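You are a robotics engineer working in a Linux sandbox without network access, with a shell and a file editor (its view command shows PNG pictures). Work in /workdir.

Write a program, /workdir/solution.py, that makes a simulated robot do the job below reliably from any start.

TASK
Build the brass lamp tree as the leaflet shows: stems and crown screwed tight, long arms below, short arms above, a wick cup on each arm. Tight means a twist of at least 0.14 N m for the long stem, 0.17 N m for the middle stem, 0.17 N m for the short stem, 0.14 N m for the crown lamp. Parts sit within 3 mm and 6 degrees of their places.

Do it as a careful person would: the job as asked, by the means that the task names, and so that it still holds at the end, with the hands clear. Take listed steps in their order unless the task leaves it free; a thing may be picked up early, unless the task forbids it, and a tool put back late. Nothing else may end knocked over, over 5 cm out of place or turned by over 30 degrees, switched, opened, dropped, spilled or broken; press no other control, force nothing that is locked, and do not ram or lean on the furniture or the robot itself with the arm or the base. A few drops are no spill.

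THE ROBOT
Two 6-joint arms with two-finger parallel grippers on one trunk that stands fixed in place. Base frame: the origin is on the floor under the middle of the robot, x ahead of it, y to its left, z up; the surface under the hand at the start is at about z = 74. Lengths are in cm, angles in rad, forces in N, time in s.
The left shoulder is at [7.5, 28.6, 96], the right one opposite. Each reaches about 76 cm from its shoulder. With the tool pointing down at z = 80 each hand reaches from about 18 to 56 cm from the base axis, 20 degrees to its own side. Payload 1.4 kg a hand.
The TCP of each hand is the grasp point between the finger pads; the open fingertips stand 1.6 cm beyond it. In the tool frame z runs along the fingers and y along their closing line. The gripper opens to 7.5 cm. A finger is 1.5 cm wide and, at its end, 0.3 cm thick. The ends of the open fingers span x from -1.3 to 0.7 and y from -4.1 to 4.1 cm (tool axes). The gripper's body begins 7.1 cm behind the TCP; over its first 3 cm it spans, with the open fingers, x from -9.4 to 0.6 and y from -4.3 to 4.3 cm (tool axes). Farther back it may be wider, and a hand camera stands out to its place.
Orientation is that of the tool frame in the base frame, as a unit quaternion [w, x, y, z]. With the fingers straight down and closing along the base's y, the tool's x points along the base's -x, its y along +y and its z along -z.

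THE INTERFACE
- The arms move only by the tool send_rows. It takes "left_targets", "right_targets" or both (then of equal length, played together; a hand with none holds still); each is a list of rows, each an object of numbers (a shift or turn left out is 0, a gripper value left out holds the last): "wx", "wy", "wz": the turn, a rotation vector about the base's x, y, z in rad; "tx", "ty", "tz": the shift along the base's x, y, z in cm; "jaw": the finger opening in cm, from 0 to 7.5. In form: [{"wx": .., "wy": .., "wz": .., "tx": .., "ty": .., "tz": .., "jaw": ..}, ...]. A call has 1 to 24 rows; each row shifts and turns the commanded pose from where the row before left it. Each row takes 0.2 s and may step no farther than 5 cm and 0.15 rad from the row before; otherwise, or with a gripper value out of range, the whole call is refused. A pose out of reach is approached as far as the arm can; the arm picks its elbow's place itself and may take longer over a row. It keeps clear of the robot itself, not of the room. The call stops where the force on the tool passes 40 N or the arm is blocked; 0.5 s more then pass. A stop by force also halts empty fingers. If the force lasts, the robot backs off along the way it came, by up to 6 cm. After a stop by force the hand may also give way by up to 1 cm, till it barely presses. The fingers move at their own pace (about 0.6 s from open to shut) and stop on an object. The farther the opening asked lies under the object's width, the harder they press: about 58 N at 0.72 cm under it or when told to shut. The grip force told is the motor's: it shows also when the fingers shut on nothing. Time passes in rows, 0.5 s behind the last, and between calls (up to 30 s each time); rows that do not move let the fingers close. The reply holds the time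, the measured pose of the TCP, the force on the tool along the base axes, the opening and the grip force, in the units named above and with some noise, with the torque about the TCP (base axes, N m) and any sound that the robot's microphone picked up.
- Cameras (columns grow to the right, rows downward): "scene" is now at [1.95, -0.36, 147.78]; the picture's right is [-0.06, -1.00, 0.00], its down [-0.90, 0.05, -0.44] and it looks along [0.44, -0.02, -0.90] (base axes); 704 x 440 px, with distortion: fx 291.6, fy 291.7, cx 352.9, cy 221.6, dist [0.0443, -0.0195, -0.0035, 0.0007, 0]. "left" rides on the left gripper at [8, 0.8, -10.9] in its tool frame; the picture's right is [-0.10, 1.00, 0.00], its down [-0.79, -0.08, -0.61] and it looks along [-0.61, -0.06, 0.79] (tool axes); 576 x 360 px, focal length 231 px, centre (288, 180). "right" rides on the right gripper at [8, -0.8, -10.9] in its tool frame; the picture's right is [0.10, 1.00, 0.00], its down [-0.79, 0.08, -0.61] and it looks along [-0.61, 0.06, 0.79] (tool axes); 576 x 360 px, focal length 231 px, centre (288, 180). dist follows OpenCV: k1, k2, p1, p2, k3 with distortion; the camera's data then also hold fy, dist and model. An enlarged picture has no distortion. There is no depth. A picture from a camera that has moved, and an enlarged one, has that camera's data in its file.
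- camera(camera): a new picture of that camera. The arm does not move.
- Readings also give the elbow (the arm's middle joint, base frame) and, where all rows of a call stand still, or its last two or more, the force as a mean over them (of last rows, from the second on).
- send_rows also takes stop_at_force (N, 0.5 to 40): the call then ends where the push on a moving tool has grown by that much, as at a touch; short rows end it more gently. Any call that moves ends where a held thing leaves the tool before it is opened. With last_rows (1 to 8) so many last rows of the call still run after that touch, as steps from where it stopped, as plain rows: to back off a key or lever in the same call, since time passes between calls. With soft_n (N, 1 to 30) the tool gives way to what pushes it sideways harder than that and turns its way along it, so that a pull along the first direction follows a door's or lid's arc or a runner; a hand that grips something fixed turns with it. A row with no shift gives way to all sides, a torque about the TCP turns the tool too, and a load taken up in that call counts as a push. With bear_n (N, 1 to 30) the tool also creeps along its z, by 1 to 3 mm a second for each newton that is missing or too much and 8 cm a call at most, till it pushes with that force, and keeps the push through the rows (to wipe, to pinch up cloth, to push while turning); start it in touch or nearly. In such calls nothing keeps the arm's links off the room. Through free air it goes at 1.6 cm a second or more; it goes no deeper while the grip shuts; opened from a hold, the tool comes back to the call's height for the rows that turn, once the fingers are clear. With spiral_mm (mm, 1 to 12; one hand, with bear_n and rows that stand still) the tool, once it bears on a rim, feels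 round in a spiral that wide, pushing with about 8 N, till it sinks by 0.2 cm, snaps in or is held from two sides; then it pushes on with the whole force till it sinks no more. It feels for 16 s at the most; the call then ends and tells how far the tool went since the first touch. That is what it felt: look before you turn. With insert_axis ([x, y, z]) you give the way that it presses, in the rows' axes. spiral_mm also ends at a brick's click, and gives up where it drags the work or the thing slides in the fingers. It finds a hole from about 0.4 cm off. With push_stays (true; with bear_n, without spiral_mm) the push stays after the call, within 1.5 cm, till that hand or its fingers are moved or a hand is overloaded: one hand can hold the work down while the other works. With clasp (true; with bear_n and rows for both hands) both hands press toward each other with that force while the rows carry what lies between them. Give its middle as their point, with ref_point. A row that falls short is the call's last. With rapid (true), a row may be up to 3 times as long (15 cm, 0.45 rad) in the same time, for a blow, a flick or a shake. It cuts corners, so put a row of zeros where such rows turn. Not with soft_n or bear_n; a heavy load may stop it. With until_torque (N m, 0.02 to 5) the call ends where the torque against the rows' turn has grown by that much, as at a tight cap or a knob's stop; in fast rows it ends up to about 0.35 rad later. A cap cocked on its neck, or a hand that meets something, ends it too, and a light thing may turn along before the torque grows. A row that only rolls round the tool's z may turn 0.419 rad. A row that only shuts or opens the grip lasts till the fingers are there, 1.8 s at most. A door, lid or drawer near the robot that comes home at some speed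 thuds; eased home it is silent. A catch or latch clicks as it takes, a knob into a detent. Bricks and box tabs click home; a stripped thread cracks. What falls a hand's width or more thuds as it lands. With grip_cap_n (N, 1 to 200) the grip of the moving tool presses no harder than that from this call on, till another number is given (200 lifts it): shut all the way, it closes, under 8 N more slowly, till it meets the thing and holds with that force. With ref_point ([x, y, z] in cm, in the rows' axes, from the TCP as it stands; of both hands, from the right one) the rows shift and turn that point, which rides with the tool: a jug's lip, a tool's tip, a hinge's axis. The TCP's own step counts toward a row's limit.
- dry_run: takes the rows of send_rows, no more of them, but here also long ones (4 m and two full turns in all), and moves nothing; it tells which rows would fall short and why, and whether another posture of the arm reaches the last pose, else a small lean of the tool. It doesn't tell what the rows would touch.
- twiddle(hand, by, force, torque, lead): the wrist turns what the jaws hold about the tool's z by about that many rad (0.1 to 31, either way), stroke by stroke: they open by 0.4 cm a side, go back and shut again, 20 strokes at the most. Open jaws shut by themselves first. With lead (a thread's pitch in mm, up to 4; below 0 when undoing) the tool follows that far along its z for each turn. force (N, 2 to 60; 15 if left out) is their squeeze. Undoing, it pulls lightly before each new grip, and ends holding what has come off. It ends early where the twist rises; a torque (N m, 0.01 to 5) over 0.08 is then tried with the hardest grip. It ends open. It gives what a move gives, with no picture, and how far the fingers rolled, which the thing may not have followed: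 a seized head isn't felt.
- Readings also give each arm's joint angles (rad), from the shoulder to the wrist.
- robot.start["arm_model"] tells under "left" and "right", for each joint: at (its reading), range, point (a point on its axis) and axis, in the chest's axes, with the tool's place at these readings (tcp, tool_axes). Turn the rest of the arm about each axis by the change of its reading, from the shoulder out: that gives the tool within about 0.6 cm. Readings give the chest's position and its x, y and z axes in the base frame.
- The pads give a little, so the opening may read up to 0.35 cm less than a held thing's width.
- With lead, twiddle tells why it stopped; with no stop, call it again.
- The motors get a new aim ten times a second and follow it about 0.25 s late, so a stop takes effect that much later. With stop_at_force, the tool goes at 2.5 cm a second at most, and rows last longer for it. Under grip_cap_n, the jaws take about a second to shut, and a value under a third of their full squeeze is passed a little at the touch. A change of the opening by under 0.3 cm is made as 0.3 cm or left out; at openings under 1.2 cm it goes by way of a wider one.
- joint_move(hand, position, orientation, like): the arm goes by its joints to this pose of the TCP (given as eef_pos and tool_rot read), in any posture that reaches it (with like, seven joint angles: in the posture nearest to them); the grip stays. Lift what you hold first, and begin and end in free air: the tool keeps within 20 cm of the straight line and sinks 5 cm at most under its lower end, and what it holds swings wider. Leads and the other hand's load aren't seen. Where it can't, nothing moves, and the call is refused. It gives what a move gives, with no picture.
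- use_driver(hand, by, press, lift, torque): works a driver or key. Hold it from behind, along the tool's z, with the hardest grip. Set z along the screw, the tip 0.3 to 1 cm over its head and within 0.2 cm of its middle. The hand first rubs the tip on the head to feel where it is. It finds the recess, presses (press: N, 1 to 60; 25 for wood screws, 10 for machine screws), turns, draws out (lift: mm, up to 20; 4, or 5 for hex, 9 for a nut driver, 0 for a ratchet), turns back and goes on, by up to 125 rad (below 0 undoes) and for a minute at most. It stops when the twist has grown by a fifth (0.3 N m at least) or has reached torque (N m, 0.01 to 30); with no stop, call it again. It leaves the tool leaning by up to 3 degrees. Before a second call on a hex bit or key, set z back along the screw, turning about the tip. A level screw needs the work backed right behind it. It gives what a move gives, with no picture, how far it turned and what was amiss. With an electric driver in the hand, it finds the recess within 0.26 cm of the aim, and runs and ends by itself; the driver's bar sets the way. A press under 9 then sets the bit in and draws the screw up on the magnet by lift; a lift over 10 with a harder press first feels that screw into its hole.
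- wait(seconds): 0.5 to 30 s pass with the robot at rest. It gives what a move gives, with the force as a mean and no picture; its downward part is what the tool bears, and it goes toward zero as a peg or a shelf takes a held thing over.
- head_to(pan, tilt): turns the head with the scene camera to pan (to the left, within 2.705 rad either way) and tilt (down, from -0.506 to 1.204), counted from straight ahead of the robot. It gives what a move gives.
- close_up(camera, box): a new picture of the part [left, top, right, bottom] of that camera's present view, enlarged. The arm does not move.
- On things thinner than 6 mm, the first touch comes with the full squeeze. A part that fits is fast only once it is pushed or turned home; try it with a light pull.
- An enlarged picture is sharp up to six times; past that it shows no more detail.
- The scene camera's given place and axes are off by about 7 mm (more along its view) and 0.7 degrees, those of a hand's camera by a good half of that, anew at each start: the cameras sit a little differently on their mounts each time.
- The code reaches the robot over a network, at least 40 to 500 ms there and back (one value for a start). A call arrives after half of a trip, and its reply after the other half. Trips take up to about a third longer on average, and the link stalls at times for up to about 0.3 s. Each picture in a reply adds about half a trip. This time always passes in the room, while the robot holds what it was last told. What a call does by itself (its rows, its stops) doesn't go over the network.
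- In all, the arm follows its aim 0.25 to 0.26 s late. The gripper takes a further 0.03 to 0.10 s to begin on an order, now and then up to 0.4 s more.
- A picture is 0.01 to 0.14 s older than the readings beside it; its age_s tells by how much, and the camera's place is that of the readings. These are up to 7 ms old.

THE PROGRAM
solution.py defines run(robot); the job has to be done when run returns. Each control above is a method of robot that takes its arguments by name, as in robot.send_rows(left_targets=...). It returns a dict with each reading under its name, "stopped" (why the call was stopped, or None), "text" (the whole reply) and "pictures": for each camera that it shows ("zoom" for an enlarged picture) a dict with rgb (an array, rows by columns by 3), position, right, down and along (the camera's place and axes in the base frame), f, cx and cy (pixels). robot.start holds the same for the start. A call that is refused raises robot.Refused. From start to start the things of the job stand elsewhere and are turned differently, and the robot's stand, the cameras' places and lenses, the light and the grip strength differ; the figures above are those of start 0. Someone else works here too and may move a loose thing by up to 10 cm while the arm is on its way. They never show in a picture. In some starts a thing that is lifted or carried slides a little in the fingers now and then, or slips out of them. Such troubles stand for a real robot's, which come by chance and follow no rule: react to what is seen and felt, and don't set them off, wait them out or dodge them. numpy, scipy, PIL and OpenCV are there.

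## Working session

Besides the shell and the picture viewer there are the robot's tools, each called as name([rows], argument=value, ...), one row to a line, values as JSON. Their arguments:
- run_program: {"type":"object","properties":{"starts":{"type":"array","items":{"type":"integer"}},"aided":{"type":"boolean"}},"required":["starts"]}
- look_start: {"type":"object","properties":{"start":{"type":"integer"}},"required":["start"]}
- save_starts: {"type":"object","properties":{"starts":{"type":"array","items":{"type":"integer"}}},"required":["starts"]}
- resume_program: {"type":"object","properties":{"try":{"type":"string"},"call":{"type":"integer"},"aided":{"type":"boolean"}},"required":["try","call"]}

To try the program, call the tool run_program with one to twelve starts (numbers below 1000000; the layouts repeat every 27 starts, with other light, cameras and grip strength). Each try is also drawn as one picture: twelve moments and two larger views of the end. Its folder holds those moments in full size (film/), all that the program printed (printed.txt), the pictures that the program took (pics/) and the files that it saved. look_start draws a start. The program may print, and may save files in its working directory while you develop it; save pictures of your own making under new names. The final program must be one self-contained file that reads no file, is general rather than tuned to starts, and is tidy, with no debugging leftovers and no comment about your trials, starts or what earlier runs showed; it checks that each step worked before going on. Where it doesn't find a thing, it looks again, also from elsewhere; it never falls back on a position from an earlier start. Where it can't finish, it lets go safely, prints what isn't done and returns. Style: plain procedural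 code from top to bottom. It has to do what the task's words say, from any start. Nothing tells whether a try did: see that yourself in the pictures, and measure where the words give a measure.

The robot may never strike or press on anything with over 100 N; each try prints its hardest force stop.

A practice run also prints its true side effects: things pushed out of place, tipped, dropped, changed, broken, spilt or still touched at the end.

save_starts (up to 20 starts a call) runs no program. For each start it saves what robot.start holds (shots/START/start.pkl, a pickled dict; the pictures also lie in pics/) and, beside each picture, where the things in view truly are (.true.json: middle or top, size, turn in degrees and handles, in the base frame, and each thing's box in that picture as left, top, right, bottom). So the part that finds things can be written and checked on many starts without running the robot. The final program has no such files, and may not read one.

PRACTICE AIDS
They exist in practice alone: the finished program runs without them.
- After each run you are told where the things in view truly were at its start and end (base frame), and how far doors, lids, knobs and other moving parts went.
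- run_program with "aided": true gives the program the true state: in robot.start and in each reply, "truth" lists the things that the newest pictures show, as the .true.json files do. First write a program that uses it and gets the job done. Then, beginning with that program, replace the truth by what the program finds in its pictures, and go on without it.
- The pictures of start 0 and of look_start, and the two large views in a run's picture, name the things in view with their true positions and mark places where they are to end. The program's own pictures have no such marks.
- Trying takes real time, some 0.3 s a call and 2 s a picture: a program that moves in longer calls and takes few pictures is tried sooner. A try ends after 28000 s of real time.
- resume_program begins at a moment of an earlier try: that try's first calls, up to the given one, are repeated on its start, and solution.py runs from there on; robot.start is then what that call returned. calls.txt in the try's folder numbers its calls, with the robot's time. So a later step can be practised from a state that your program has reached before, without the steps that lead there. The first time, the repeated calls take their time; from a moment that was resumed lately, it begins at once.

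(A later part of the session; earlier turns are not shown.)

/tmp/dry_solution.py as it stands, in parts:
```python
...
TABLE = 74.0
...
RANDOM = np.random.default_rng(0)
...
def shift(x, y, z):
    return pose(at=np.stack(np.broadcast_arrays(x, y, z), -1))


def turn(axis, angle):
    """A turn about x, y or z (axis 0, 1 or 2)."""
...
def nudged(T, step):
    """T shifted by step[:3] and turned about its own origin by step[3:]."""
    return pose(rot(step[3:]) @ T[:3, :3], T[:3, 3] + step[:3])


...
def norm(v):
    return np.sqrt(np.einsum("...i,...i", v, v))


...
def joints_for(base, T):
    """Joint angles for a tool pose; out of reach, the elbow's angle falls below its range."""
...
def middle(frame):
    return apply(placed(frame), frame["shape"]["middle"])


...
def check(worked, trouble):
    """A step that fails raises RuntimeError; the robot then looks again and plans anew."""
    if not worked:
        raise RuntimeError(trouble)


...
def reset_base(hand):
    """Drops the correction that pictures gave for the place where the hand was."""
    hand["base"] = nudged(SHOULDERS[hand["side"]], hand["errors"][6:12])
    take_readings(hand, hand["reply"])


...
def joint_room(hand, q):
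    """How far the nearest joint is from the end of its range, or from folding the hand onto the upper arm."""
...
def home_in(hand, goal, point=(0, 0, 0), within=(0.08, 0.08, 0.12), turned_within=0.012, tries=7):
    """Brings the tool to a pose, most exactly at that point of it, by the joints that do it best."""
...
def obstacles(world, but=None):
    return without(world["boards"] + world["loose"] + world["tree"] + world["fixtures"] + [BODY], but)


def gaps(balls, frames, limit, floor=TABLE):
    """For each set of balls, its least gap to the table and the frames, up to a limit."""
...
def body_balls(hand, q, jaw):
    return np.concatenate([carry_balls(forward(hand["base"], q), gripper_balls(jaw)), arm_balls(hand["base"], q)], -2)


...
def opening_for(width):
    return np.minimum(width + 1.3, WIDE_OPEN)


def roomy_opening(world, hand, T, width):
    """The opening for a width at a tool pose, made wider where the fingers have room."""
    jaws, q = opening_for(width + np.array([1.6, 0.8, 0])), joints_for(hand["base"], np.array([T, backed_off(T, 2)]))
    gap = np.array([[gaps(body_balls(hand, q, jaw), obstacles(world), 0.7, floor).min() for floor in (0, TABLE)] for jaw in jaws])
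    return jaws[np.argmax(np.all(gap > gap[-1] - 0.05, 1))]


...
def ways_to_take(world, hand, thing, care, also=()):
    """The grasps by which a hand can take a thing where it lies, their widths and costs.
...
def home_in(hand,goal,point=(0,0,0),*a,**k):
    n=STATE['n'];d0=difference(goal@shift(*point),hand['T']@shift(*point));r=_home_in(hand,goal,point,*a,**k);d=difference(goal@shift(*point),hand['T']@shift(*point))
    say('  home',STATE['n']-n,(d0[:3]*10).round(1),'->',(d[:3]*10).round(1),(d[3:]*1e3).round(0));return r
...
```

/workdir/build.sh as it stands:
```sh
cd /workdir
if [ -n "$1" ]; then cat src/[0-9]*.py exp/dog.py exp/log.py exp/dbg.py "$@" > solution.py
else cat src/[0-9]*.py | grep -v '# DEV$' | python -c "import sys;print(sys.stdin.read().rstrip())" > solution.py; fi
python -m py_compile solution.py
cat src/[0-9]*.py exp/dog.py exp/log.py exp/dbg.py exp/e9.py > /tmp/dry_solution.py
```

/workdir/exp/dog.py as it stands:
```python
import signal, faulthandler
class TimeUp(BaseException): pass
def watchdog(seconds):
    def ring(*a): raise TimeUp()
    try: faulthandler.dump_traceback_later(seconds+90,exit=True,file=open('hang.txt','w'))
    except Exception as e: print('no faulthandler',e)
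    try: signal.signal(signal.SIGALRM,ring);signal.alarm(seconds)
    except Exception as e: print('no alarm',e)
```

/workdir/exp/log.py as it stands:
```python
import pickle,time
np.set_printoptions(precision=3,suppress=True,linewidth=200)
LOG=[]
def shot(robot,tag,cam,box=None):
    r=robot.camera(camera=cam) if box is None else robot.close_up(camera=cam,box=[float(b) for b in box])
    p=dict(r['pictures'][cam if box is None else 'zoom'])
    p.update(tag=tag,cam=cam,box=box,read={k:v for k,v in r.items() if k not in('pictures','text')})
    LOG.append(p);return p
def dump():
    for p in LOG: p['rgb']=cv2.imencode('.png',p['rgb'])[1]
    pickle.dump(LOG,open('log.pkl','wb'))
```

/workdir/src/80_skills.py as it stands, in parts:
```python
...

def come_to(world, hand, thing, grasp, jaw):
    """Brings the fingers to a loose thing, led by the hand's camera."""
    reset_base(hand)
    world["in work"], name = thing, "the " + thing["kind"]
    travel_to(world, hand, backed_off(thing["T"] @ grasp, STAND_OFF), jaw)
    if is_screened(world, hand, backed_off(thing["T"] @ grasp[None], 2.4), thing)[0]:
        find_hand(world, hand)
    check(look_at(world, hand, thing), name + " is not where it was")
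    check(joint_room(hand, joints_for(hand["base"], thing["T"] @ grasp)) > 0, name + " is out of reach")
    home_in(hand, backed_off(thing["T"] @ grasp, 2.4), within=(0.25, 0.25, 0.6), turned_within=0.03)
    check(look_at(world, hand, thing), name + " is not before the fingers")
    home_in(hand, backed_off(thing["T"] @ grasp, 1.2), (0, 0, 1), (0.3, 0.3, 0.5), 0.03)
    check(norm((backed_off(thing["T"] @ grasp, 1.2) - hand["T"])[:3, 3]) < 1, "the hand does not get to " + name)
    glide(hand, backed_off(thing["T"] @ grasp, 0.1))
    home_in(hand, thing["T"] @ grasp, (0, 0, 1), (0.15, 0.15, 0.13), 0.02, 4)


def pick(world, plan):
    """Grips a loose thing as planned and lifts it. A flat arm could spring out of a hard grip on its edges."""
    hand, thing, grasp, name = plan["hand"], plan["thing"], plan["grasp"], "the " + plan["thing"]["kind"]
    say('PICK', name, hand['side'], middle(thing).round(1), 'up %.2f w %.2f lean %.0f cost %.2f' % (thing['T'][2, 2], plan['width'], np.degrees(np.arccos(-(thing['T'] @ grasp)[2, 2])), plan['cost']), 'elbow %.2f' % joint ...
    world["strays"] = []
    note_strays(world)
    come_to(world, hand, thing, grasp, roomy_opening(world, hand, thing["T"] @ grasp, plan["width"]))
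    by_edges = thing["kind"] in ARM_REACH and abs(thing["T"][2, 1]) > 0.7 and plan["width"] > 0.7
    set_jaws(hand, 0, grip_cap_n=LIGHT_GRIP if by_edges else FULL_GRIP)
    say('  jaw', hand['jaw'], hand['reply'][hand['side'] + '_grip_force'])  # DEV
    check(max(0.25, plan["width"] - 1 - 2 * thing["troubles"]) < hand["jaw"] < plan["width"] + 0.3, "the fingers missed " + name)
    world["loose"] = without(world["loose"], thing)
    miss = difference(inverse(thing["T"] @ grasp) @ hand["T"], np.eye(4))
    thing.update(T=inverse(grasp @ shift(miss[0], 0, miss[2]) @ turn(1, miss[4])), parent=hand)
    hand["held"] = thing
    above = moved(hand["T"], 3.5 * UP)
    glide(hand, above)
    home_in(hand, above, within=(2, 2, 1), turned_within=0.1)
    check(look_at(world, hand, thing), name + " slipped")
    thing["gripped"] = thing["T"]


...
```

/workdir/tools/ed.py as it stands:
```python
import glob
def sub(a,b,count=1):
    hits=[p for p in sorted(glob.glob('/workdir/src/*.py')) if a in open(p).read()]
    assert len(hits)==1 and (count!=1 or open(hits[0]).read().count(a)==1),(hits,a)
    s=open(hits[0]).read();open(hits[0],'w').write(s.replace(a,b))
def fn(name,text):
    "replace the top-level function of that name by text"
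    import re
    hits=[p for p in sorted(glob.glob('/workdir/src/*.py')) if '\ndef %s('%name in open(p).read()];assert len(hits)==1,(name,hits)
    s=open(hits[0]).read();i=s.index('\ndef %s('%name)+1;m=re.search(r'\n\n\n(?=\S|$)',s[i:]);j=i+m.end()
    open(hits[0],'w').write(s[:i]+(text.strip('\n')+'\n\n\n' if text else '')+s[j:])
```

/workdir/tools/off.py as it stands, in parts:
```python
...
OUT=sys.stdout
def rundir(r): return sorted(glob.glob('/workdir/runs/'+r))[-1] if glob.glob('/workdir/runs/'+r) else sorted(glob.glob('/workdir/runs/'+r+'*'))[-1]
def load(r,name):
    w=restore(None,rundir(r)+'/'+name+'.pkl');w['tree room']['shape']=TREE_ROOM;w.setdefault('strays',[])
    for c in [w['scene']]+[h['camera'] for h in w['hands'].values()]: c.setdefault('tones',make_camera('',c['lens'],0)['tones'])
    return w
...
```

```bash
cd /workdir && cat > /tmp/e.py <<'E'
exec(open('/workdir/tools/ed.py').read())
sub('''def come_to(world, hand, thing, grasp, jaw):
    """Brings the fingers to a loose thing, led by the hand's camera."""
''','''def within_reach(hand, thing, grasp):
    """The grasp, leaned a little about the closing line if the arm would else be stretched straight or fall short."""
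    leans = np.array([0, -0.04, 0.04, -0.08, 0.08, -0.12, 0.12])
    grasps = grasp @ shift(0, 0, 1.3) @ turn(1, leans) @ shift(0, 0, -1.3)
    q = joints_for(hand["base"], thing["T"] @ grasps)
    elbows = np.minimum(q[:, 2], 0.55) * (joint_room(hand, q) > 0)
    check(elbows.max() > 0, "the " + thing["kind"] + " is out of reach")
    if q[0, 2] < 0.8 or np.argmax(elbows): say('  REACH', q[:, 2].round(2), np.argmax(elbows))  # DEV
    return grasps[np.argmax(elbows)]


def come_to(world, hand, thing, grasp, jaw):
    """Brings the fingers to a loose thing, led by the hand's camera. Returns the grasp that they came to."""
''')
sub('''    check(joint_room(hand, joints_for(hand["base"], thing["T"] @ grasp)) > 0, name + " is out of reach")
''','''    grasp = within_reach(hand, thing, grasp)
''')
sub('''    home_in(hand, thing["T"] @ grasp, (0, 0, 1), (0.15, 0.15, 0.13), 0.02, 4)
''','''    home_in(hand, thing["T"] @ grasp, (0, 0, 1), (0.15, 0.15, 0.13), 0.02, 4)
    return grasp
''')
sub('''    come_to(world, hand, thing, grasp, roomy_opening(''','''    grasp = come_to(world, hand, thing, grasp, roomy_opening(''')
E
python /tmp/e.py; cat > /tmp/a.py <<'E'
exec(open('/workdir/tools/off.py').read())
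def say(*a): pass
for r,n in (('041_start115',150),('041_start1087',197),('041_start1114',144)):
  ks=sorted(int(os.path.basename(f)[1:-4]) for f in glob.glob(rundir(r)+'/k*.pkl'));k='k%d'%max(x for x in ks if x<n-4)
  w=load(r,k);t=min(w['loose'],key=lambda t:norm(middle(t)-[71.5,-45.5,75.4]));h=w['hands']['right'];reset_base(h)
  g,wd,c=ways_to_take(w,h,t,0)
  for i in np.argsort(c)[[0,-1]]:
    old=new=0;el=[];gp=[]
    for _ in range(200):
        u=dict(t,T=nudged(t['T'],RANDOM.normal((.2,0,0,0,0,0),(.3,.3,.15,.03,.03,.04))))
        old+=joint_room(h,joints_for(h['base'],u['T']@g[i]))<=0
        try:
            G=within_reach(h,u,g[i]);el.append(joints_for(h['base'],u['T']@G)[2]);gp.append(gaps(body_balls(h,joints_for(h['base'],t['T']@G),opening_for(wd[i])),obstacles(w,t),1,TABLE-.25))
        except RuntimeError: new+=1
    print(r,'w %.2f'%wd[i],'fails',old,'->',new,'elbow<.5',np.mean(np.array(el)<.5).round(2),'gap',np.min(gp).round(2),np.median(gp).round(2),file=OUT)
E
python /tmp/a.py; diff <(cat keep/src_040/[0-9]*.py) <(cat src/[0-9]*.py); grep -A14 'PICK the long arm right \[ 7' runs/041_start1087/log.txt runs/041_start1114/log.txt | cut -c1-170;  grep -A12 'SWEEP' runs/041_start115/log.txt | cut -c1-150
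```

```text
041_start115 w 0.50 fails 24 -> 0 elbow<.5 0.0 gap -0.77 0.08
041_start115 w 0.50 fails 77 -> 0 elbow<.5 0.0 gap -0.75 -0.01
041_start1087 w 0.50 fails 22 -> 0 elbow<.5 0.0 gap -0.48 0.26
041_start1087 w 0.50 fails 88 -> 0 elbow<.5 0.0 gap -0.55 0.18
041_start1114 w 0.50 fails 20 -> 0 elbow<.5 0.0 gap -0.72 0.11
041_start1114 w 0.50 fails 78 -> 0 elbow<.5 0.0 gap -0.69 0.01
1965a1966,1976
> def within_reach(hand, thing, grasp):
>     """The grasp, leaned a little about the closing line if the arm would else be stretched straight or fall short."""
>     leans = np.array([0, -0.04, 0.04, -0.08, 0.08, -0.12, 0.12])
>     grasps = grasp @ shift(0, 0, 1.3) @ turn(1, leans) @ shift(0, 0, -1.3)
>     q = joints_for(hand["base"], thing["T"] @ grasps)
>     elbows = np.minimum(q[:, 2], 0.55) * (joint_room(hand, q) > 0)
>     check(elbows.max() > 0, "the " + thing["kind"] + " is out of reach")
>     if q[0, 2] < 0.8 or np.argmax(elbows): say('  REACH', q[:, 2].round(2), np.argmax(elbows))  # DEV
>     return grasps[np.argmax(elbows)]
> 
> 
1967c1978
<     """Brings the fingers to a loose thing, led by the hand's camera."""
---
>     """Brings the fingers to a loose thing, led by the hand's camera. Returns the grasp that they came to."""
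1974c1985
<     check(joint_room(hand, joints_for(hand["base"], thing["T"] @ grasp)) > 0, name + " is out of reach")
---
>     grasp = within_reach(hand, thing, grasp)
1980a1992
>     return grasp
1989c2001
<     come_to(world, hand, thing, grasp, roomy_opening(world, hand, thing["T"] @ grasp, plan["width"]))
---
>     grasp = come_to(world, hand, thing, grasp, roomy_opening(world, hand, thing["T"] @ grasp, plan["width"]))
runs/041_start1087/log.txt:[194 240s] PICK the long arm right [ 70.9 -45.7  75.6] up 0.99 w 0.50 lean 47 cost 5.33 elbow 0.62
runs/041_start1087/log.txt-[195 240s] STRAY [93.5 48.2 75.2] 1083
runs/041_start1087/log.txt-[195 240s] STRAY [91.  88.2 75.2] 51
runs/041_start1087/log.txt-[195 240s] STRAY [ 84.5 -16.7  75.2] 46
runs/041_start1087/log.txt-[195 240s] NOPATH 1
runs/041_start1087/log.txt-[197 245s]   restate 1 [ -1.  15. -31.   1.   0.  -0.]
runs/041_start1087/log.txt-[198 245s]   thing long arm 1 0.87 first 0.89 n 1 [ 0.9 -2.2 -1.1] [ 5. 14. -2.]
runs/041_start1087/log.txt-[199 247s]   home 1 [ -2.6  -5.6 -14.6] -> [-0.6 -0.5 -1.4] [-3. 12. -0.]
runs/041_start1087/log.txt-[200 247s]   CREEP right [ 1.3 -0.5  0.5]
runs/041_start1087/log.txt-[200 247s]   thing long arm 1 0.77 first 0.24 n 2 [-2.4 -4.   1.3] [ 8. -1. -6.]
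runs/041_start1087/log.txt-[204 252s]   home 4 [ -3.1  -4.5 -12. ] -> [-0.3 -0.3  1.9] [ 0. -4.  1.]
runs/041_start1087/log.txt-[209 258s]   home 4 [-3.6  1.4 -7.8] -> [-3.6 -0.5 -5. ] [ 7. 14.  2.]
runs/041_start1087/log.txt-[210 260s]   jaw 0.42 54.9
runs/041_start1087/log.txt-[211 262s]   home 0 [-4.7  2.9 -8.2] -> [-4.7  2.9 -8.2] [ 4. 23.  3.]
runs/041_start1087/log.txt-[212 262s]   thing long arm 1 0.79 first 0.81 n 1 [-2.2 -0.1  0.8] [ -3. -17.   4.]
--
runs/041_start1114/log.txt:[141 224s] PICK the long arm right [ 71.2 -45.7  75.5] up 0.99 w 0.50 lean 47 cost 4.69 elbow 0.69
runs/041_start1114/log.txt-[142 224s] STRAY [95.6 48.6 75.2] 1068
runs/041_start1114/log.txt-[142 224s] STRAY [ 84.9 -16.4  75.2] 50
runs/041_start1114/log.txt-[142 224s] NOPATH 1
runs/041_start1114/log.txt-[144 232s]   restate 1 [  0.   9. -21.  14.  -0.   2.]
runs/041_start1114/log.txt-[145 232s]   CREEP right [ 0.7 -0.3  0.2]
runs/041_start1114/log.txt-[145 232s]   thing long arm 1 0.80 first 0.81 n 1 [-0.2 -1.1 -0.6] [ 4. 11. -5.]
runs/041_start1114/log.txt-[148 237s]   home 3 [  1.7   5.9 -12.3] -> [-1.2  0.2 -1. ] [2. 8. 3.]
runs/041_start1114/log.txt-[149 237s]   thing long arm 1 0.82 first 0.84 n 1 [-1.1 -1.3  0. ] [ 2.  7. -4.]
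runs/041_start1114/log.txt-[150 239s]   home 1 [ -2.2  -1.  -12.7] -> [1.8 0.2 2.6] [ 4. -5.  2.]
runs/041_start1114/log.txt-[155 246s]   home 4 [ 0.1  1.5 -3.2] -> [-3.8  1.1 -7.5] [ 9. 23.  4.]
runs/041_start1114/log.txt-[156 248s]   jaw 0.42 54.1
runs/041_start1114/log.txt-[157 250s]   home 0 [-0.4  1.1  0.7] -> [-0.4  1.1  0.7] [ 0. -0.  4.]
runs/041_start1114/log.txt-[158 250s]   thing long arm 1 0.78 first 0.80 n 1 [-2.1 -0.1  0.7] [  4. -18.   0.]
runs/041_start1114/log.txt-[158 250s] SET DOWN [ 50.  -49.9  75.8] up 0.99
[146 205s] SWEEP long arm [ 71.8 -45.5  75.5] [-5.8 -5.5  0. ] lean 45
[146 205s] NOPATH 1
[149 222s]   CREEP right [-0.6 -0.1  0.3]
[149 222s]   thing long arm 1 0.83 first 0.85 n 1 [-0.6 -1.3 -1.6] [ 4. -1. -4.]
[151 225s]   home 2 [ -1.8  -3.9 -13.8] -> [-1.3 -0.7 -2.8] [9. 6. 0.]
[152 225s]   thing long arm 1 0.80 first 0.82 n 1 [ 0.7 -2.7  1.1] [-2. -2. -7.]
[153 226s]   home 1 [ -0.3  -2.7 -14. ] -> [-0.5  1.1 -1. ] [-1.  5.  5.]
[158 232s]   home 4 [ 0.6 -4.   1.4] -> [ 0.7  0.  -0.4] [-5. -2.  0.]
[162 243s] TROUBLE the long arm had to be swept into reach
[162 243s] SAVED t162
[179 253s]   gone? rack [ 62. -31.  76.] [0.29] [802.]
[179 253s]   gone? long arm [ 58. -36.  76.] [0.45] [323.]
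[179 253s] SURVEY ['long arm'] [('long arm', array([ 57., -36.,  76.]), np.float64(0.88)), ('long arm', array([ 71., -47.,  75.]), np.float64(0.82))] 
--
[193 277s] SWEEP long arm [ 70.7 -47.3  74.6] [-7.5 -2.8  0. ] lean 48
[195 288s] NOPATH 1
[198 294s]   thing long arm 1 0.67 first 0.69 n 2 [ 0.3 -2.2 -0.6] [ 2. -9. -8.]
[200 297s]   home 2 [ 3.1  1.6 -2.1] -> [0.7 0.8 2.3] [ 1. -2.  2.]
[201 297s]   thing long arm 1 0.62 first 0.64 n 2 [ 0.7 -1.   2.6] [ 0. -5. -0.]
[202 299s]   home 1 [ 1.8  0.6 -7.1] -> [-1.8  0.8 -2.4] [ 5. 10. -1.]
[207 305s]   home 4 [-4.1 -0.1 -8.9] -> [-0.9  1.  -3.1] [-2.  8. -5.]
[211 317s] TROUBLE the long arm had to be swept into reach
[211 317s] SAVED t211
[228 326s]   gone? rack [ 62. -31.  76.] [0.3] [801.]
[228 326s] SURVEY ['long arm'] [('long arm', array([ 64., -50.,  75.]), np.float64(0.82))] []
[231 336s]   refit cam left 0.80 [ 0.3 -0.7  0.2] [ 1. -3. -4.]
[234 339s]   refit cam left 0.78 [0.8 1.9 1.5] [2. 2. 5.]
```

```bash
cd /workdir && cp keep/src_040/*.py src/ && bash build.sh && cmp solution.py keep/solution_040.py && md5sum solution.py && grep -c 'DEV\|say(' solution.py; df -h /workdir | tail -1
```

```text
97e4ad9beb9f359b5daf15dd26117f66  solution.py
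0
/dev/vda        252G  4.3G   77G   6% /
```

run_program(starts=[132,133,134,135,136,137,138,139,140,141,148,149])

```text
start 132: the program ran to its end; ended at 2491 s after 1422 calls; force stops 0; side effects: none; picture: runs/042_start132/film.png
truly, at the start (base frame, cm): lamp foot middle [45.5, 1.0, 76.4], turned 95.0 degrees; four-slot hub middle [36.8, 18.1, 74.9], turned -156.0 degrees; long lamp arm middle [54.2, -8.9, 77.1], turned 178.0 degrees; wick cup middle [28.5, 6.3, 75.4], turned 147.0 degrees; long lamp arm middle [42.4, -41.7, 75.4], turned 159.0 degrees; wick cup middle [29.3, -22.1, 75.4], turned 47.0 degrees; long lamp arm middle [33.4, -6.5, 75.4], turned -105.0 degrees; wick cup middle [64.3, -30.8, 75.4], turned -4.0 degrees; long lamp arm middle [31.1, -41.7, 75.4], turned -58.0 degrees; wick cup middle [53.9, -40.1, 75.4], turned 149.0 degrees; three-slot hub middle [41.2, 29.7, 74.9], turned 34.0 degrees; short lamp arm middle [53.7, -14.1, 75.3], turned -131.0 degrees; wick cup middle [36.0, -32.4, 75.4], turned 68.0 degrees; short lamp arm middle [54.0, -24.6, 75.3], turned -96.0 degrees; wick cup middle [37.4, -21.0, 75.4], turned -71.0 degrees; short lamp arm middle [54.2, -46.5, 75.2], turned 178.0 degrees
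truly, at the end (base frame, cm): lamp foot middle [32.3, -7.6, 76.4], turned -72.0 degrees; four-slot hub middle [32.3, -7.6, 85.1], turned -137.0 degrees; long lamp arm middle [32.1, -13.2, 85.9], turned -92.0 degrees; wick cup middle [32.5, 1.5, 88.0], turned -105.0 degrees; long lamp arm middle [26.7, -7.5, 85.9], turned 178.0 degrees; wick cup middle [36.8, -3.1, 95.3], turned 86.0 degrees; long lamp arm middle [37.8, -7.8, 85.9], turned -2.0 degrees; wick cup middle [33.9, -13.8, 95.3], turned 70.0 degrees; long lamp arm middle [32.4, -2.1, 85.9], turned 88.0 degrees; wick cup middle [26.2, -6.0, 95.3], turned -139.0 degrees; three-slot hub middle [32.3, -7.6, 92.3], turned -165.0 degrees; short lamp arm middle [28.3, -6.5, 93.2], turned 165.0 degrees; wick cup middle [23.1, -7.4, 88.0], turned 141.0 degrees; short lamp arm middle [35.2, -4.7, 93.2], turned 45.0 degrees; wick cup middle [41.5, -7.9, 88.0], turned -179.0 degrees; short lamp arm middle [33.3, -11.7, 93.2], turned -75.0 degrees
Trouble: the cup has shifted in the fingers
The lamp tree is built.

start 133: the program ran to its end; ended at 2623 s after 1755 calls; force stops 0; side effects: none; picture: runs/042_start133/film.png
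truly, at the start (base frame, cm): lamp foot middle [46.7, 7.4, 76.4], turned -92.0 degrees; four-slot hub middle [42.9, 22.0, 74.9], turned -112.0 degrees; long lamp arm middle [62.8, 5.0, 75.4], turned 123.0 degrees; wick cup middle [64.1, -8.6, 75.4], turned -20.0 degrees; long lamp arm middle [63.5, -31.0, 75.4], turned -146.0 degrees; wick cup middle [63.2, -23.6, 75.4], turned 169.0 degrees; long lamp arm middle [47.5, -35.5, 75.9], turned 56.0 degrees; wick cup middle [39.5, -31.7, 75.4], turned 85.0 degrees; long lamp arm middle [56.5, 10.0, 75.4], turned 81.0 degrees; wick cup middle [41.4, -18.3, 75.4], turned -151.0 degrees; three-slot hub middle [33.0, 44.6, 74.9], turned -45.0 degrees; short lamp arm middle [47.3, -26.5, 75.7], turned 36.0 degrees; wick cup middle [39.5, -5.3, 75.4], turned 174.0 degrees; short lamp arm middle [37.4, -39.4, 75.2], turned 146.0 degrees; wick cup middle [26.1, -22.7, 75.4], turned -147.0 degrees; short lamp arm middle [53.3, -24.7, 75.3], turned -86.0 degrees
truly, at the end (base frame, cm): lamp foot middle [32.0, -52.4, 76.4], turned -33.0 degrees; four-slot hub middle [32.1, -52.4, 85.1], turned 50.0 degrees; long lamp arm middle [32.5, -58.0, 85.9], turned -85.0 degrees; wick cup middle [27.9, -57.3, 95.3], turned 165.0 degrees; long lamp arm middle [31.6, -46.9, 85.9], turned 95.0 degrees; wick cup middle [31.2, -43.2, 88.0], turned 58.0 degrees; long lamp arm middle [37.6, -51.9, 85.9], turned 5.0 degrees; wick cup middle [22.9, -53.2, 88.0], turned -117.0 degrees; long lamp arm middle [26.5, -52.9, 85.9], turned -175.0 degrees; wick cup middle [38.3, -53.6, 95.3], turned -75.0 degrees; three-slot hub middle [32.0, -52.4, 92.3], turned 20.0 degrees; short lamp arm middle [36.1, -53.2, 93.2], turned -10.0 degrees; wick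 cup middle [29.9, -46.4, 95.3], turned -46.0 degrees; short lamp arm middle [29.3, -55.6, 93.2], turned -130.0 degrees; wick cup middle [41.2, -51.6, 88.0], turned 179.0 degrees; short lamp arm middle [30.6, -48.5, 93.2], turned 110.0 degrees
Trouble: the left arm was stopped: stopped in row 8 (left hand): the held thing left the tool; the commanded pose is now the measured one
Trouble: the right arm was stopped: stopped in row 6 (right hand): the held thing left the tool; the commanded pose is now the measured one
Trouble: the right arm was stopped: stopped in row 9 (right hand): the held thing left the tool; the commanded pose is now the measured one
Trouble: the long arm did not stay as it was set down
Trouble: the right arm was stopped: stopped in row 9 (right hand): the held thing left the tool; the commanded pose is now the measured one
Trouble: the right arm was stopped: stopped in row 6 (right hand): the held thing left the tool; the commanded pose is now the measured one
The lamp tree is built.

start 134: the program ran to its end; ended at 2597 s after 1386 calls; force stops 0; side effects: none; picture: runs/042_start134/film.png
truly, at the start (base frame, cm): lamp foot middle [48.2, 12.1, 76.4], turned -91.0 degrees; four-slot hub middle [47.8, 24.0, 74.9], turned -41.0 degrees; long lamp arm middle [64.1, -17.0, 75.4], turned -178.0 degrees; wick cup middle [38.6, -1.0, 75.4], turned -172.0 degrees; long lamp arm middle [62.0, 14.9, 75.4], turned -168.0 degrees; wick cup middle [36.1, -31.0, 75.4], turned 89.0 degrees; long lamp arm middle [59.7, -25.3, 75.4], turned -102.0 degrees; wick cup middle [40.5, -16.1, 75.4], turned 179.0 degrees; long lamp arm middle [61.5, 0.6, 75.4], turned -79.0 degrees; wick cup middle [63.0, -34.7, 75.4], turned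 64.0 degrees; three-slot hub middle [33.0, 33.9, 74.9], turned -123.0 degrees; short lamp arm middle [40.5, -8.1, 75.2], turned -112.0 degrees; wick cup middle [28.9, -18.5, 75.4], turned -22.0 degrees; short lamp arm middle [49.0, -4.0, 75.1], turned 42.0 degrees; wick cup middle [30.9, 5.3, 75.4], turned -119.0 degrees; short lamp arm middle [43.0, -35.9, 75.2], turned 102.0 degrees
truly, at the end (base frame, cm): lamp foot middle [30.4, -45.1, 76.4], turned 135.0 degrees; four-slot hub middle [30.4, -45.1, 85.1], turned 148.0 degrees; long lamp arm middle [29.2, -39.7, 85.9], turned 103.0 degrees; wick cup middle [36.8, -45.4, 95.3], turned 65.0 degrees; long lamp arm middle [35.8, -43.9, 85.9], turned 13.0 degrees; wick cup middle [21.4, -47.1, 88.0], turned -49.0 degrees; long lamp arm middle [31.6, -50.5, 85.9], turned -77.0 degrees; wick cup middle [39.4, -43.1, 88.0], turned 156.0 degrees; long lamp arm middle [25.0, -46.3, 85.9], turned -167.0 degrees; wick cup middle [28.3, -36.2, 88.0], turned -107.0 degrees; three-slot hub middle [30.4, -45.1, 92.3], turned 147.0 degrees; short lamp arm middle [28.5, -41.5, 93.2], turned 118.0 degrees; wick cup middle [32.4, -54.1, 88.0], turned -84.0 degrees; short lamp arm middle [28.2, -48.6, 93.2], turned -123.0 degrees; wick cup middle [27.4, -39.5, 95.3], turned -178.0 degrees; short lamp arm middle [34.6, -45.3, 93.2], turned -3.0 degrees
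Trouble: the three-slot hub is not where it was
The lamp tree is built.

start 135: the program ran to its end; ended at 2641 s after 1488 calls; force stops 0; side effects: none; picture: runs/042_start135/film.png
truly, at the start (base frame, cm): lamp foot middle [54.7, 0.5, 76.4], turned -87.0 degrees; long lamp arm middle [65.4, 5.7, 75.4], turned 54.0 degrees; wick cup middle [51.0, -10.9, 75.4], turned -21.0 degrees; long lamp arm middle [34.3, 1.9, 75.4], turned 154.0 degrees; wick cup middle [46.4, -44.8, 75.4], turned 95.0 degrees; long lamp arm middle [49.8, -21.6, 75.7], turned -178.0 degrees; wick cup middle [28.6, -5.0, 75.4], turned 0.0 degrees; long lamp arm middle [55.9, -16.0, 75.0], turned 85.0 degrees; wick cup middle [35.8, -36.2, 75.4], turned -179.0 degrees; three-slot hub middle [57.4, 11.0, 74.9], turned -90.0 degrees; short lamp arm middle [31.3, -25.8, 75.2], turned 101.0 degrees; wick cup middle [41.8, -36.8, 75.4], turned 92.0 degrees; short lamp arm middle [66.9, -10.9, 75.2], turned -57.0 degrees; wick cup middle [42.2, -30.5, 75.4], turned 32.0 degrees; short lamp arm middle [53.9, -44.4, 75.0], turned -144.0 degrees; wick cup middle [37.8, -11.0, 75.4], turned 125.0 degrees
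truly, at the end (base frame, cm): lamp foot middle [33.8, -51.6, 76.4], turned -38.0 degrees; four-slot hub middle [33.8, -51.6, 85.1], turned -125.0 degrees; long lamp arm middle [39.3, -50.6, 85.9], turned 10.0 degrees; wick cup middle [34.6, -45.3, 95.3], turned 161.0 degrees; long lamp arm middle [34.7, -57.1, 85.9], turned -80.0 degrees; wick cup middle [35.3, -60.6, 88.0], turned -139.0 degrees; long lamp arm middle [32.8, -46.1, 85.9], turned 100.0 degrees; wick cup middle [28.0, -54.1, 95.3], turned 148.0 degrees; long lamp arm middle [28.3, -52.5, 85.9], turned -170.0 degrees; wick cup middle [42.9, -50.0, 88.0], turned -88.0 degrees; three-slot hub middle [33.9, -51.6, 92.3], turned -126.0 degrees; short lamp arm middle [30.1, -53.3, 93.2], turned -156.0 degrees; wick cup middle [32.2, -42.6, 88.0], turned -163.0 degrees; short lamp arm middle [34.3, -47.5, 93.2], turned 84.0 degrees; wick cup middle [24.7, -53.1, 88.0], turned -73.0 degrees; short lamp arm middle [37.3, -54.0, 93.2], turned -36.0 degrees
Trouble: the long arm has shifted in the fingers
The lamp tree is built.

start 136: the program ran to its end; ended at 2425 s after 1509 calls; force stops 0; side effects: none; picture: runs/042_start136/film.png
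truly, at the start (base frame, cm): lamp foot middle [52.5, -8.9, 76.4], turned -161.0 degrees; four-slot hub middle [49.8, 31.4, 74.9], turned -27.0 degrees; long lamp arm middle [68.2, -13.6, 75.4], turned -177.0 degrees; wick cup middle [67.2, 2.0, 75.4], turned -7.0 degrees; long lamp arm middle [68.4, -45.8, 75.4], turned -131.0 degrees; wick cup middle [39.3, -21.3, 75.4], turned -102.0 degrees; long lamp arm middle [50.5, -50.9, 75.4], turned -179.0 degrees; wick cup middle [29.2, -40.3, 75.4], turned 156.0 degrees; long lamp arm middle [40.6, -32.0, 75.4], turned 179.0 degrees; wick cup middle [47.9, -43.3, 75.4], turned 74.0 degrees; three-slot hub middle [39.0, 39.1, 74.9], turned -72.0 degrees; short lamp arm middle [67.3, -24.4, 75.2], turned 86.0 degrees; wick cup middle [39.2, -39.4, 75.4], turned -127.0 degrees; short lamp arm middle [33.5, -24.7, 75.2], turned 178.0 degrees; wick cup middle [40.1, -49.9, 75.4], turned 0.0 degrees; short lamp arm middle [68.2, -36.9, 75.2], turned -109.0 degrees
truly, at the end (base frame, cm): lamp foot middle [34.2, -16.0, 76.4], turned -62.0 degrees; four-slot hub middle [34.1, -15.9, 85.1], turned 121.0 degrees; long lamp arm middle [32.8, -21.3, 85.9], turned -104.0 degrees; wick cup middle [28.5, -18.8, 95.3], turned 18.0 degrees; long lamp arm middle [39.5, -17.3, 85.9], turned -14.0 degrees; wick cup middle [25.2, -13.7, 88.0], turned 172.0 degrees; long lamp arm middle [28.7, -14.6, 85.9], turned 166.0 degrees; wick cup middle [43.0, -18.2, 88.0], turned -62.0 degrees; long lamp arm middle [35.5, -10.5, 85.9], turned 76.0 degrees; wick cup middle [34.4, -9.6, 95.3], turned 144.0 degrees; three-slot hub middle [34.1, -15.9, 92.3], turned -3.0 degrees; short lamp arm middle [30.4, -17.8, 93.2], turned -153.0 degrees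; wick cup middle [31.9, -24.9, 88.0], turned -174.0 degrees; short lamp arm middle [34.3, -11.8, 93.2], turned 87.0 degrees; wick cup middle [36.4, -7.0, 88.0], turned -50.0 degrees; short lamp arm middle [37.6, -18.1, 93.2], turned -33.0 degrees
Trouble: something lies where the short arm is to go
Trouble: the right arm was stopped: stopped in row 7 (right hand): the held thing left the tool; the commanded pose is now the measured one
Trouble: the right arm was stopped: stopped in row 5 (right hand): the held thing left the tool; the commanded pose is now the measured one
The lamp tree is built.

start 137: the program ran to its end; ended at 2420 s after 1490 calls; force stops 1, the hardest at 40 N; side effects: none; picture: runs/042_start137/film.png
truly, at the start (base frame, cm): lamp foot middle [42.1, 27.8, 76.4], turned -146.0 degrees; four-slot hub middle [54.7, 9.8, 74.9], turned 90.0 degrees; long lamp arm middle [67.1, -31.5, 75.4], turned 39.0 degrees; wick cup middle [67.1, -1.7, 75.4], turned -30.0 degrees; long lamp arm middle [48.1, -44.1, 75.4], turned -144.0 degrees; wick cup middle [67.0, -22.2, 75.4], turned 129.0 degrees; long lamp arm middle [41.3, -10.1, 75.4], turned 135.0 degrees; wick cup middle [50.3, 1.5, 75.4], turned 140.0 degrees; long lamp arm middle [69.0, -9.0, 75.4], turned -139.0 degrees; wick cup middle [40.0, -34.3, 75.4], turned 2.0 degrees; three-slot hub middle [67.7, 13.6, 74.9], turned -97.0 degrees; short lamp arm middle [41.0, -24.2, 75.2], turned 6.0 degrees; wick cup middle [41.1, 1.0, 75.4], turned 42.0 degrees; short lamp arm middle [62.1, -48.9, 75.2], turned 51.0 degrees; wick cup middle [38.6, 7.9, 75.4], turned -171.0 degrees; short lamp arm middle [47.4, -35.9, 75.2], turned -169.0 degrees
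truly, at the end (base frame, cm): lamp foot middle [34.2, -11.4, 76.4], turned -72.0 degrees; four-slot hub middle [34.2, -11.4, 85.1], turned 131.0 degrees; long lamp arm middle [39.8, -11.9, 85.9], turned -4.0 degrees; wick cup middle [39.1, -7.4, 95.3], turned -104.0 degrees; long lamp arm middle [33.8, -16.9, 85.9], turned -94.0 degrees; wick cup middle [28.2, -9.2, 95.3], turned 165.0 degrees; long lamp arm middle [34.6, -5.8, 85.9], turned 86.0 degrees; wick cup middle [33.5, -20.6, 88.0], turned -104.0 degrees; long lamp arm middle [28.7, -10.9, 85.9], turned 176.0 degrees; wick cup middle [35.2, -17.7, 95.3], turned 174.0 degrees; three-slot hub middle [34.2, -11.4, 92.3], turned -171.0 degrees; short lamp arm middle [37.4, -8.8, 93.2], turned 39.0 degrees; wick cup middle [43.4, -12.2, 88.0], turned -167.0 degrees; short lamp arm middle [34.8, -15.5, 93.2], turned -81.0 degrees; wick cup middle [25.1, -10.6, 88.0], turned 58.0 degrees; short lamp arm middle [30.3, -10.0, 93.2], turned 159.0 degrees
Trouble: the left arm was stopped: stopped in row 5 (left hand): the force on the tool passed its limit at 40 N (the readings are from after the stop); the commanded pose is now the measured one
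Trouble: the foot is not where it was
Trouble: the fingers missed the long arm
The lamp tree is built.

start 138: the program ran to its end; ended at 2535 s after 1394 calls; force stops 0; side effects: none; picture: runs/042_start138/film.png
truly, at the start (base frame, cm): lamp foot middle [40.3, 9.7, 76.4], turned -60.0 degrees; four-slot hub middle [30.3, 42.4, 74.9], turned 132.0 degrees; long lamp arm middle [58.7, -34.3, 75.4], turned -106.0 degrees; wick cup middle [29.3, -4.2, 75.4], turned 20.0 degrees; long lamp arm middle [39.6, -39.3, 75.4], turned -170.0 degrees; wick cup middle [55.1, 2.9, 75.4], turned 122.0 degrees; long lamp arm middle [56.6, -12.1, 75.4], turned -77.0 degrees; wick cup middle [51.8, -42.6, 75.4], turned -133.0 degrees; long lamp arm middle [26.3, 4.0, 75.4], turned 135.0 degrees; wick cup middle [29.1, -27.9, 75.4], turned 133.0 degrees; three-slot hub middle [38.0, 32.0, 74.9], turned -146.0 degrees; short lamp arm middle [42.9, -18.5, 75.3], turned -121.0 degrees; wick cup middle [27.1, -18.7, 75.4], turned -116.0 degrees; short lamp arm middle [39.8, -8.7, 75.0], turned 150.0 degrees; wick cup middle [33.5, -21.2, 75.4], turned -1.0 degrees; short lamp arm middle [23.1, -34.6, 75.2], turned -106.0 degrees
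truly, at the end (base frame, cm): lamp foot middle [32.0, -51.3, 76.4], turned 131.0 degrees; four-slot hub middle [32.0, -51.2, 85.1], turned 140.0 degrees; long lamp arm middle [32.4, -56.8, 85.9], turned -85.0 degrees; wick cup middle [34.0, -57.3, 95.3], turned -112.0 degrees; long lamp arm middle [31.5, -45.7, 85.9], turned 95.0 degrees; wick cup middle [36.1, -46.5, 95.3], turned -32.0 degrees; long lamp arm middle [26.5, -51.7, 85.9], turned -175.0 degrees; wick cup middle [41.2, -50.4, 88.0], turned 33.0 degrees; long lamp arm middle [37.5, -50.7, 85.9], turned 5.0 degrees; wick cup middle [31.2, -42.1, 88.0], turned 44.0 degrees; three-slot hub middle [31.9, -51.3, 92.3], turned 79.0 degrees; short lamp arm middle [33.3, -55.3, 93.2], turned -71.0 degrees; wick cup middle [32.7, -60.4, 88.0], turned -16.0 degrees; short lamp arm middle [34.7, -48.2, 93.2], turned 49.0 degrees; wick cup middle [22.8, -52.0, 88.0], turned 125.0 degrees; short lamp arm middle [27.9, -50.5, 93.2], turned 169.0 degrees
Trouble: the crown is not where it was
The lamp tree is built.

start 139: the program ran to its end; ended at 1927 s after 1267 calls; force stops 0; side effects: none; picture: runs/042_start139/film.png
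truly, at the start (base frame, cm): lamp foot middle [43.4, -5.0, 76.4], turned -179.0 degrees; four-slot hub middle [44.4, 22.2, 74.9], turned 80.0 degrees; long lamp arm middle [53.7, -21.6, 75.9], turned -20.0 degrees; wick cup middle [42.4, -15.6, 75.4], turned 66.0 degrees; long lamp arm middle [67.0, -27.4, 75.4], turned -110.0 degrees; wick cup middle [31.9, -32.7, 75.4], turned -21.0 degrees; long lamp arm middle [55.6, -41.3, 76.2], turned -118.0 degrees; wick cup middle [46.3, -29.1, 75.4], turned 100.0 degrees; long lamp arm middle [67.8, -43.4, 75.4], turned 112.0 degrees; wick cup middle [32.3, -51.7, 75.4], turned -94.0 degrees; three-slot hub middle [32.0, 2.1, 74.9], turned -164.0 degrees; short lamp arm middle [43.6, -52.1, 75.2], turned 89.0 degrees; wick cup middle [61.7, -0.8, 75.4], turned -129.0 degrees; short lamp arm middle [51.8, -54.6, 75.2], turned 102.0 degrees; wick cup middle [33.2, -5.1, 75.4], turned 159.0 degrees; short lamp arm middle [56.2, -51.7, 75.2], turned 100.0 degrees
truly, at the end (base frame, cm): lamp foot middle [34.5, -36.9, 76.4], turned 53.0 degrees; four-slot hub middle [34.4, -36.9, 85.1], turned 73.0 degrees; long lamp arm middle [37.1, -41.8, 85.9], turned -62.0 degrees; wick cup middle [28.2, -38.0, 95.3], turned -53.0 degrees; long lamp arm middle [31.8, -32.0, 85.9], turned 118.0 degrees; wick cup middle [38.8, -45.0, 88.0], turned 54.0 degrees; long lamp arm middle [39.3, -34.3, 85.9], turned 28.0 degrees; wick cup middle [42.5, -32.5, 88.0], turned -51.0 degrees; long lamp arm middle [29.6, -39.5, 85.9], turned -152.0 degrees; wick cup middle [30.0, -28.8, 88.0], turned 61.0 degrees; three-slot hub middle [34.5, -36.9, 92.3], turned -20.0 degrees; short lamp arm middle [30.4, -37.7, 93.2], turned -170.0 degrees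; wick cup middle [36.6, -30.9, 95.3], turned 145.0 degrees; short lamp arm middle [35.9, -33.0, 93.2], turned 70.0 degrees; wick cup middle [38.6, -41.8, 95.3], turned 179.0 degrees; short lamp arm middle [37.2, -40.1, 93.2], turned -50.0 degrees
The lamp tree is built.

start 140: the program ran to its end; ended at 2210 s after 1468 calls; force stops 0; side effects: none; picture: runs/042_start140/film.png
truly, at the start (base frame, cm): lamp foot middle [47.7, -0.8, 76.4], turned -84.0 degrees; four-slot hub middle [35.6, 12.7, 74.9], turned -29.0 degrees; long lamp arm middle [41.9, -23.7, 75.4], turned -157.0 degrees; wick cup middle [29.8, -24.7, 75.4], turned 164.0 degrees; long lamp arm middle [50.0, -23.7, 76.2], turned 116.0 degrees; wick cup middle [34.6, -10.1, 75.4], turned -26.0 degrees; long lamp arm middle [45.9, -14.8, 75.4], turned 90.0 degrees; wick cup middle [53.7, -50.0, 75.4], turned 50.0 degrees; long lamp arm middle [56.6, -44.5, 74.5], turned -20.0 degrees; wick cup middle [36.8, -33.7, 75.4], turned -99.0 degrees; three-slot hub middle [67.9, 36.6, 74.9], turned -148.0 degrees; short lamp arm middle [62.7, -13.4, 75.2], turned 111.0 degrees; wick cup middle [28.5, -36.5, 75.4], turned -23.0 degrees; short lamp arm middle [35.5, -47.2, 75.2], turned 21.0 degrees; wick cup middle [62.1, -24.7, 75.4], turned -150.0 degrees; short lamp arm middle [44.8, -40.6, 75.2], turned 91.0 degrees
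truly, at the end (base frame, cm): lamp foot middle [32.4, -10.3, 76.4], turned 45.0 degrees; four-slot hub middle [32.4, -10.3, 85.1], turned -52.0 degrees; long lamp arm middle [26.9, -9.6, 85.9], turned 173.0 degrees; wick cup middle [41.5, -11.4, 88.0], turned 115.0 degrees; long lamp arm middle [33.1, -4.8, 85.9], turned 83.0 degrees; wick cup middle [26.7, -7.5, 95.3], turned -91.0 degrees; long lamp arm middle [37.9, -11.0, 85.9], turned -7.0 degrees; wick cup middle [32.8, -16.6, 95.3], turned 95.0 degrees; long lamp arm middle [31.7, -15.8, 85.9], turned -97.0 degrees; wick cup middle [23.3, -9.1, 88.0], turned 43.0 degrees; three-slot hub middle [32.4, -10.3, 92.3], turned -176.0 degrees; short lamp arm middle [32.7, -14.4, 93.2], turned -86.0 degrees; wick cup middle [31.2, -19.4, 88.0], turned -21.0 degrees; short lamp arm middle [28.6, -8.5, 93.2], turned 154.0 degrees; wick cup middle [37.6, -6.7, 95.3], turned -99.0 degrees; short lamp arm middle [35.8, -7.9, 93.2], turned 34.0 degrees
Trouble: the right arm was stopped: stopped in row 8 (right hand): the held thing left the tool; the commanded pose is now the measured one
Trouble: something lies where the three-slot hub is to go
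Trouble: the fingers missed the long arm
The lamp tree is built.

start 141: the program ran to its end; ended at 2350 s after 1398 calls; force stops 0; side effects: none; picture: runs/042_start141/film.png
truly, at the start (base frame, cm): lamp foot middle [52.6, 1.8, 76.4], turned 140.0 degrees; four-slot hub middle [42.8, 24.7, 74.9], turned 126.0 degrees; long lamp arm middle [62.1, -41.5, 75.4], turned 76.0 degrees; wick cup middle [40.3, -11.5, 75.4], turned 54.0 degrees; long lamp arm middle [47.4, -16.5, 75.4], turned -105.0 degrees; wick cup middle [41.3, -26.5, 75.4], turned 43.0 degrees; long lamp arm middle [31.2, -8.6, 75.4], turned 127.0 degrees; wick cup middle [29.3, -19.6, 75.4], turned -122.0 degrees; long lamp arm middle [60.4, -51.2, 75.4], turned -144.0 degrees; wick cup middle [44.7, -53.2, 75.4], turned 169.0 degrees; three-slot hub middle [70.1, 19.2, 74.9], turned -31.0 degrees; short lamp arm middle [60.9, -16.6, 75.2], turned 69.0 degrees; wick cup middle [37.8, -46.3, 75.4], turned 32.0 degrees; short lamp arm middle [53.3, -37.1, 75.3], turned -89.0 degrees; wick cup middle [65.5, -26.5, 75.4], turned 43.0 degrees; short lamp arm middle [25.1, -38.4, 75.2], turned 3.0 degrees
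truly, at the end (base frame, cm): lamp foot middle [29.9, -51.9, 76.4], turned 100.0 degrees; four-slot hub middle [29.9, -51.8, 85.1], turned -42.0 degrees; long lamp arm middle [30.2, -57.4, 85.9], turned -87.0 degrees; wick cup middle [35.5, -54.8, 95.3], turned 47.0 degrees; long lamp arm middle [29.6, -46.3, 85.9], turned 93.0 degrees; wick cup middle [39.0, -51.3, 88.0], turned 163.0 degrees; long lamp arm middle [35.4, -51.5, 85.9], turned 3.0 degrees; wick cup middle [29.4, -42.6, 88.0], turned -143.0 degrees; long lamp arm middle [24.3, -52.2, 85.9], turned -177.0 degrees; wick cup middle [20.7, -52.3, 88.0], turned -39.0 degrees; three-slot hub middle [29.9, -51.8, 92.3], turned 2.0 degrees; short lamp arm middle [33.5, -53.8, 93.2], turned -28.0 degrees; wick cup middle [24.5, -55.2, 95.3], turned -169.0 degrees; short lamp arm middle [29.7, -47.7, 93.2], turned 92.0 degrees; wick cup middle [29.6, -45.5, 95.3], turned -15.0 degrees; short lamp arm middle [26.4, -54.0, 93.2], turned -148.0 degrees
Trouble: the middle stem is not where it was
The lamp tree is built.

start 148: the program ran to its end; ended at 2457 s after 1586 calls; force stops 0; side effects: none; picture: runs/042_start148/film.png
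truly, at the start (base frame, cm): lamp foot middle [48.7, 3.7, 76.4], turned 157.0 degrees; four-slot hub middle [33.9, 4.7, 74.9], turned 24.0 degrees; long lamp arm middle [67.5, 7.2, 75.4], turned 108.0 degrees; wick cup middle [42.9, -8.1, 75.4], turned -4.0 degrees; long lamp arm middle [65.1, -22.3, 75.4], turned 48.0 degrees; wick cup middle [79.0, -34.3, 75.4], turned -178.0 degrees; long lamp arm middle [61.2, -46.3, 75.4], turned -91.0 degrees; wick cup middle [35.8, -4.1, 75.4], turned -91.0 degrees; long lamp arm middle [33.0, -12.1, 75.4], turned -99.0 degrees; wick cup middle [41.1, -38.6, 75.4], turned -115.0 degrees; three-slot hub middle [65.6, 17.9, 74.9], turned -93.0 degrees; short lamp arm middle [52.0, -45.8, 75.2], turned -108.0 degrees; wick cup middle [68.6, -11.6, 75.4], turned -149.0 degrees; short lamp arm middle [55.2, -27.5, 75.4], turned -33.0 degrees; wick cup middle [45.2, -28.9, 75.4], turned 111.0 degrees; short lamp arm middle [38.9, -26.8, 75.2], turned -93.0 degrees
truly, at the end (base frame, cm): lamp foot middle [34.9, -40.9, 76.4], turned 52.0 degrees; four-slot hub middle [34.9, -40.9, 85.1], turned -106.0 degrees; long lamp arm middle [37.5, -45.8, 85.9], turned -61.0 degrees; wick cup middle [30.4, -32.9, 88.0], turned 94.0 degrees; long lamp arm middle [39.7, -38.2, 85.9], turned 29.0 degrees; wick cup middle [41.1, -39.4, 95.3], turned -39.0 degrees; long lamp arm middle [30.0, -43.6, 85.9], turned -151.0 degrees; wick cup middle [30.5, -36.3, 95.3], turned -127.0 degrees; long lamp arm middle [32.2, -36.0, 85.9], turned 119.0 degrees; wick cup middle [39.3, -48.9, 88.0], turned -80.0 degrees; three-slot hub middle [34.9, -40.9, 92.3], turned 43.0 degrees; short lamp arm middle [33.7, -44.9, 93.2], turned -107.0 degrees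; wick cup middle [33.1, -47.0, 95.3], turned -149.0 degrees; short lamp arm middle [38.9, -39.9, 93.2], turned 13.0 degrees; wick cup middle [26.8, -45.3, 88.0], turned 52.0 degrees; short lamp arm middle [32.0, -37.9, 93.2], turned 133.0 degrees
Trouble: the cup had to be swept into reach
Trouble: the cup had to be swept into reach
Trouble: the long arm has shifted in the fingers
The lamp tree is built.

start 149: the program ran to its end; ended at 2544 s after 1304 calls; force stops 0; side effects: none; picture: runs/042_start149/film.png
truly, at the start (base frame, cm): lamp foot middle [50.6, 3.4, 76.4], turned 80.0 degrees; four-slot hub middle [37.9, 21.8, 74.9], turned -106.0 degrees; long lamp arm middle [54.5, -10.5, 76.2], turned 152.0 degrees; wick cup middle [38.4, 14.1, 75.4], turned 37.0 degrees; long lamp arm middle [63.7, 1.6, 75.4], turned -128.0 degrees; wick cup middle [38.5, -11.9, 75.4], turned -110.0 degrees; long lamp arm middle [63.6, -6.4, 75.4], turned -29.0 degrees; wick cup middle [41.2, -33.8, 75.4], turned -157.0 degrees; long lamp arm middle [36.6, -22.3, 75.4], turned 85.0 degrees; three-slot hub middle [47.2, 30.5, 74.9], turned 4.0 degrees; short lamp arm middle [65.0, -20.8, 75.2], turned -51.0 degrees; wick cup middle [51.5, 17.2, 75.4], turned -128.0 degrees; short lamp arm middle [48.5, -38.5, 75.2], turned -56.0 degrees; wick cup middle [48.3, -30.9, 75.4], turned 102.0 degrees; short lamp arm middle [57.0, -32.8, 76.0], turned -132.0 degrees; wick cup middle [43.3, -19.9, 75.4], turned 100.0 degrees
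truly, at the end (base frame, cm): lamp foot middle [33.4, -46.1, 76.4], turned 41.0 degrees; four-slot hub middle [33.4, -46.1, 85.1], turned 69.0 degrees; long lamp arm middle [28.3, -48.4, 85.9], turned -156.0 degrees; wick cup middle [31.1, -52.0, 95.3], turned -127.0 degrees; long lamp arm middle [31.1, -41.0, 85.9], turned 114.0 degrees; wick cup middle [29.6, -37.7, 88.0], turned -134.0 degrees; long lamp arm middle [38.5, -43.9, 85.9], turned 24.0 degrees; wick cup middle [25.0, -49.9, 88.0], turned 106.0 degrees; long lamp arm middle [35.6, -51.2, 85.9], turned -66.0 degrees; wick cup middle [29.5, -41.1, 95.3], turned -18.0 degrees; three-slot hub middle [33.4, -46.1, 92.3], turned -81.0 degrees; short lamp arm middle [31.9, -50.0, 93.2], turned -111.0 degrees; wick cup middle [39.7, -45.1, 95.3], turned 132.0 degrees; short lamp arm middle [37.5, -45.5, 93.2], turned 9.0 degrees; wick cup middle [37.1, -54.5, 88.0], turned 70.0 degrees; short lamp arm middle [30.8, -42.8, 93.2], turned 129.0 degrees
Trouble: the cup had to be swept into reach
The lamp tree is built.
```

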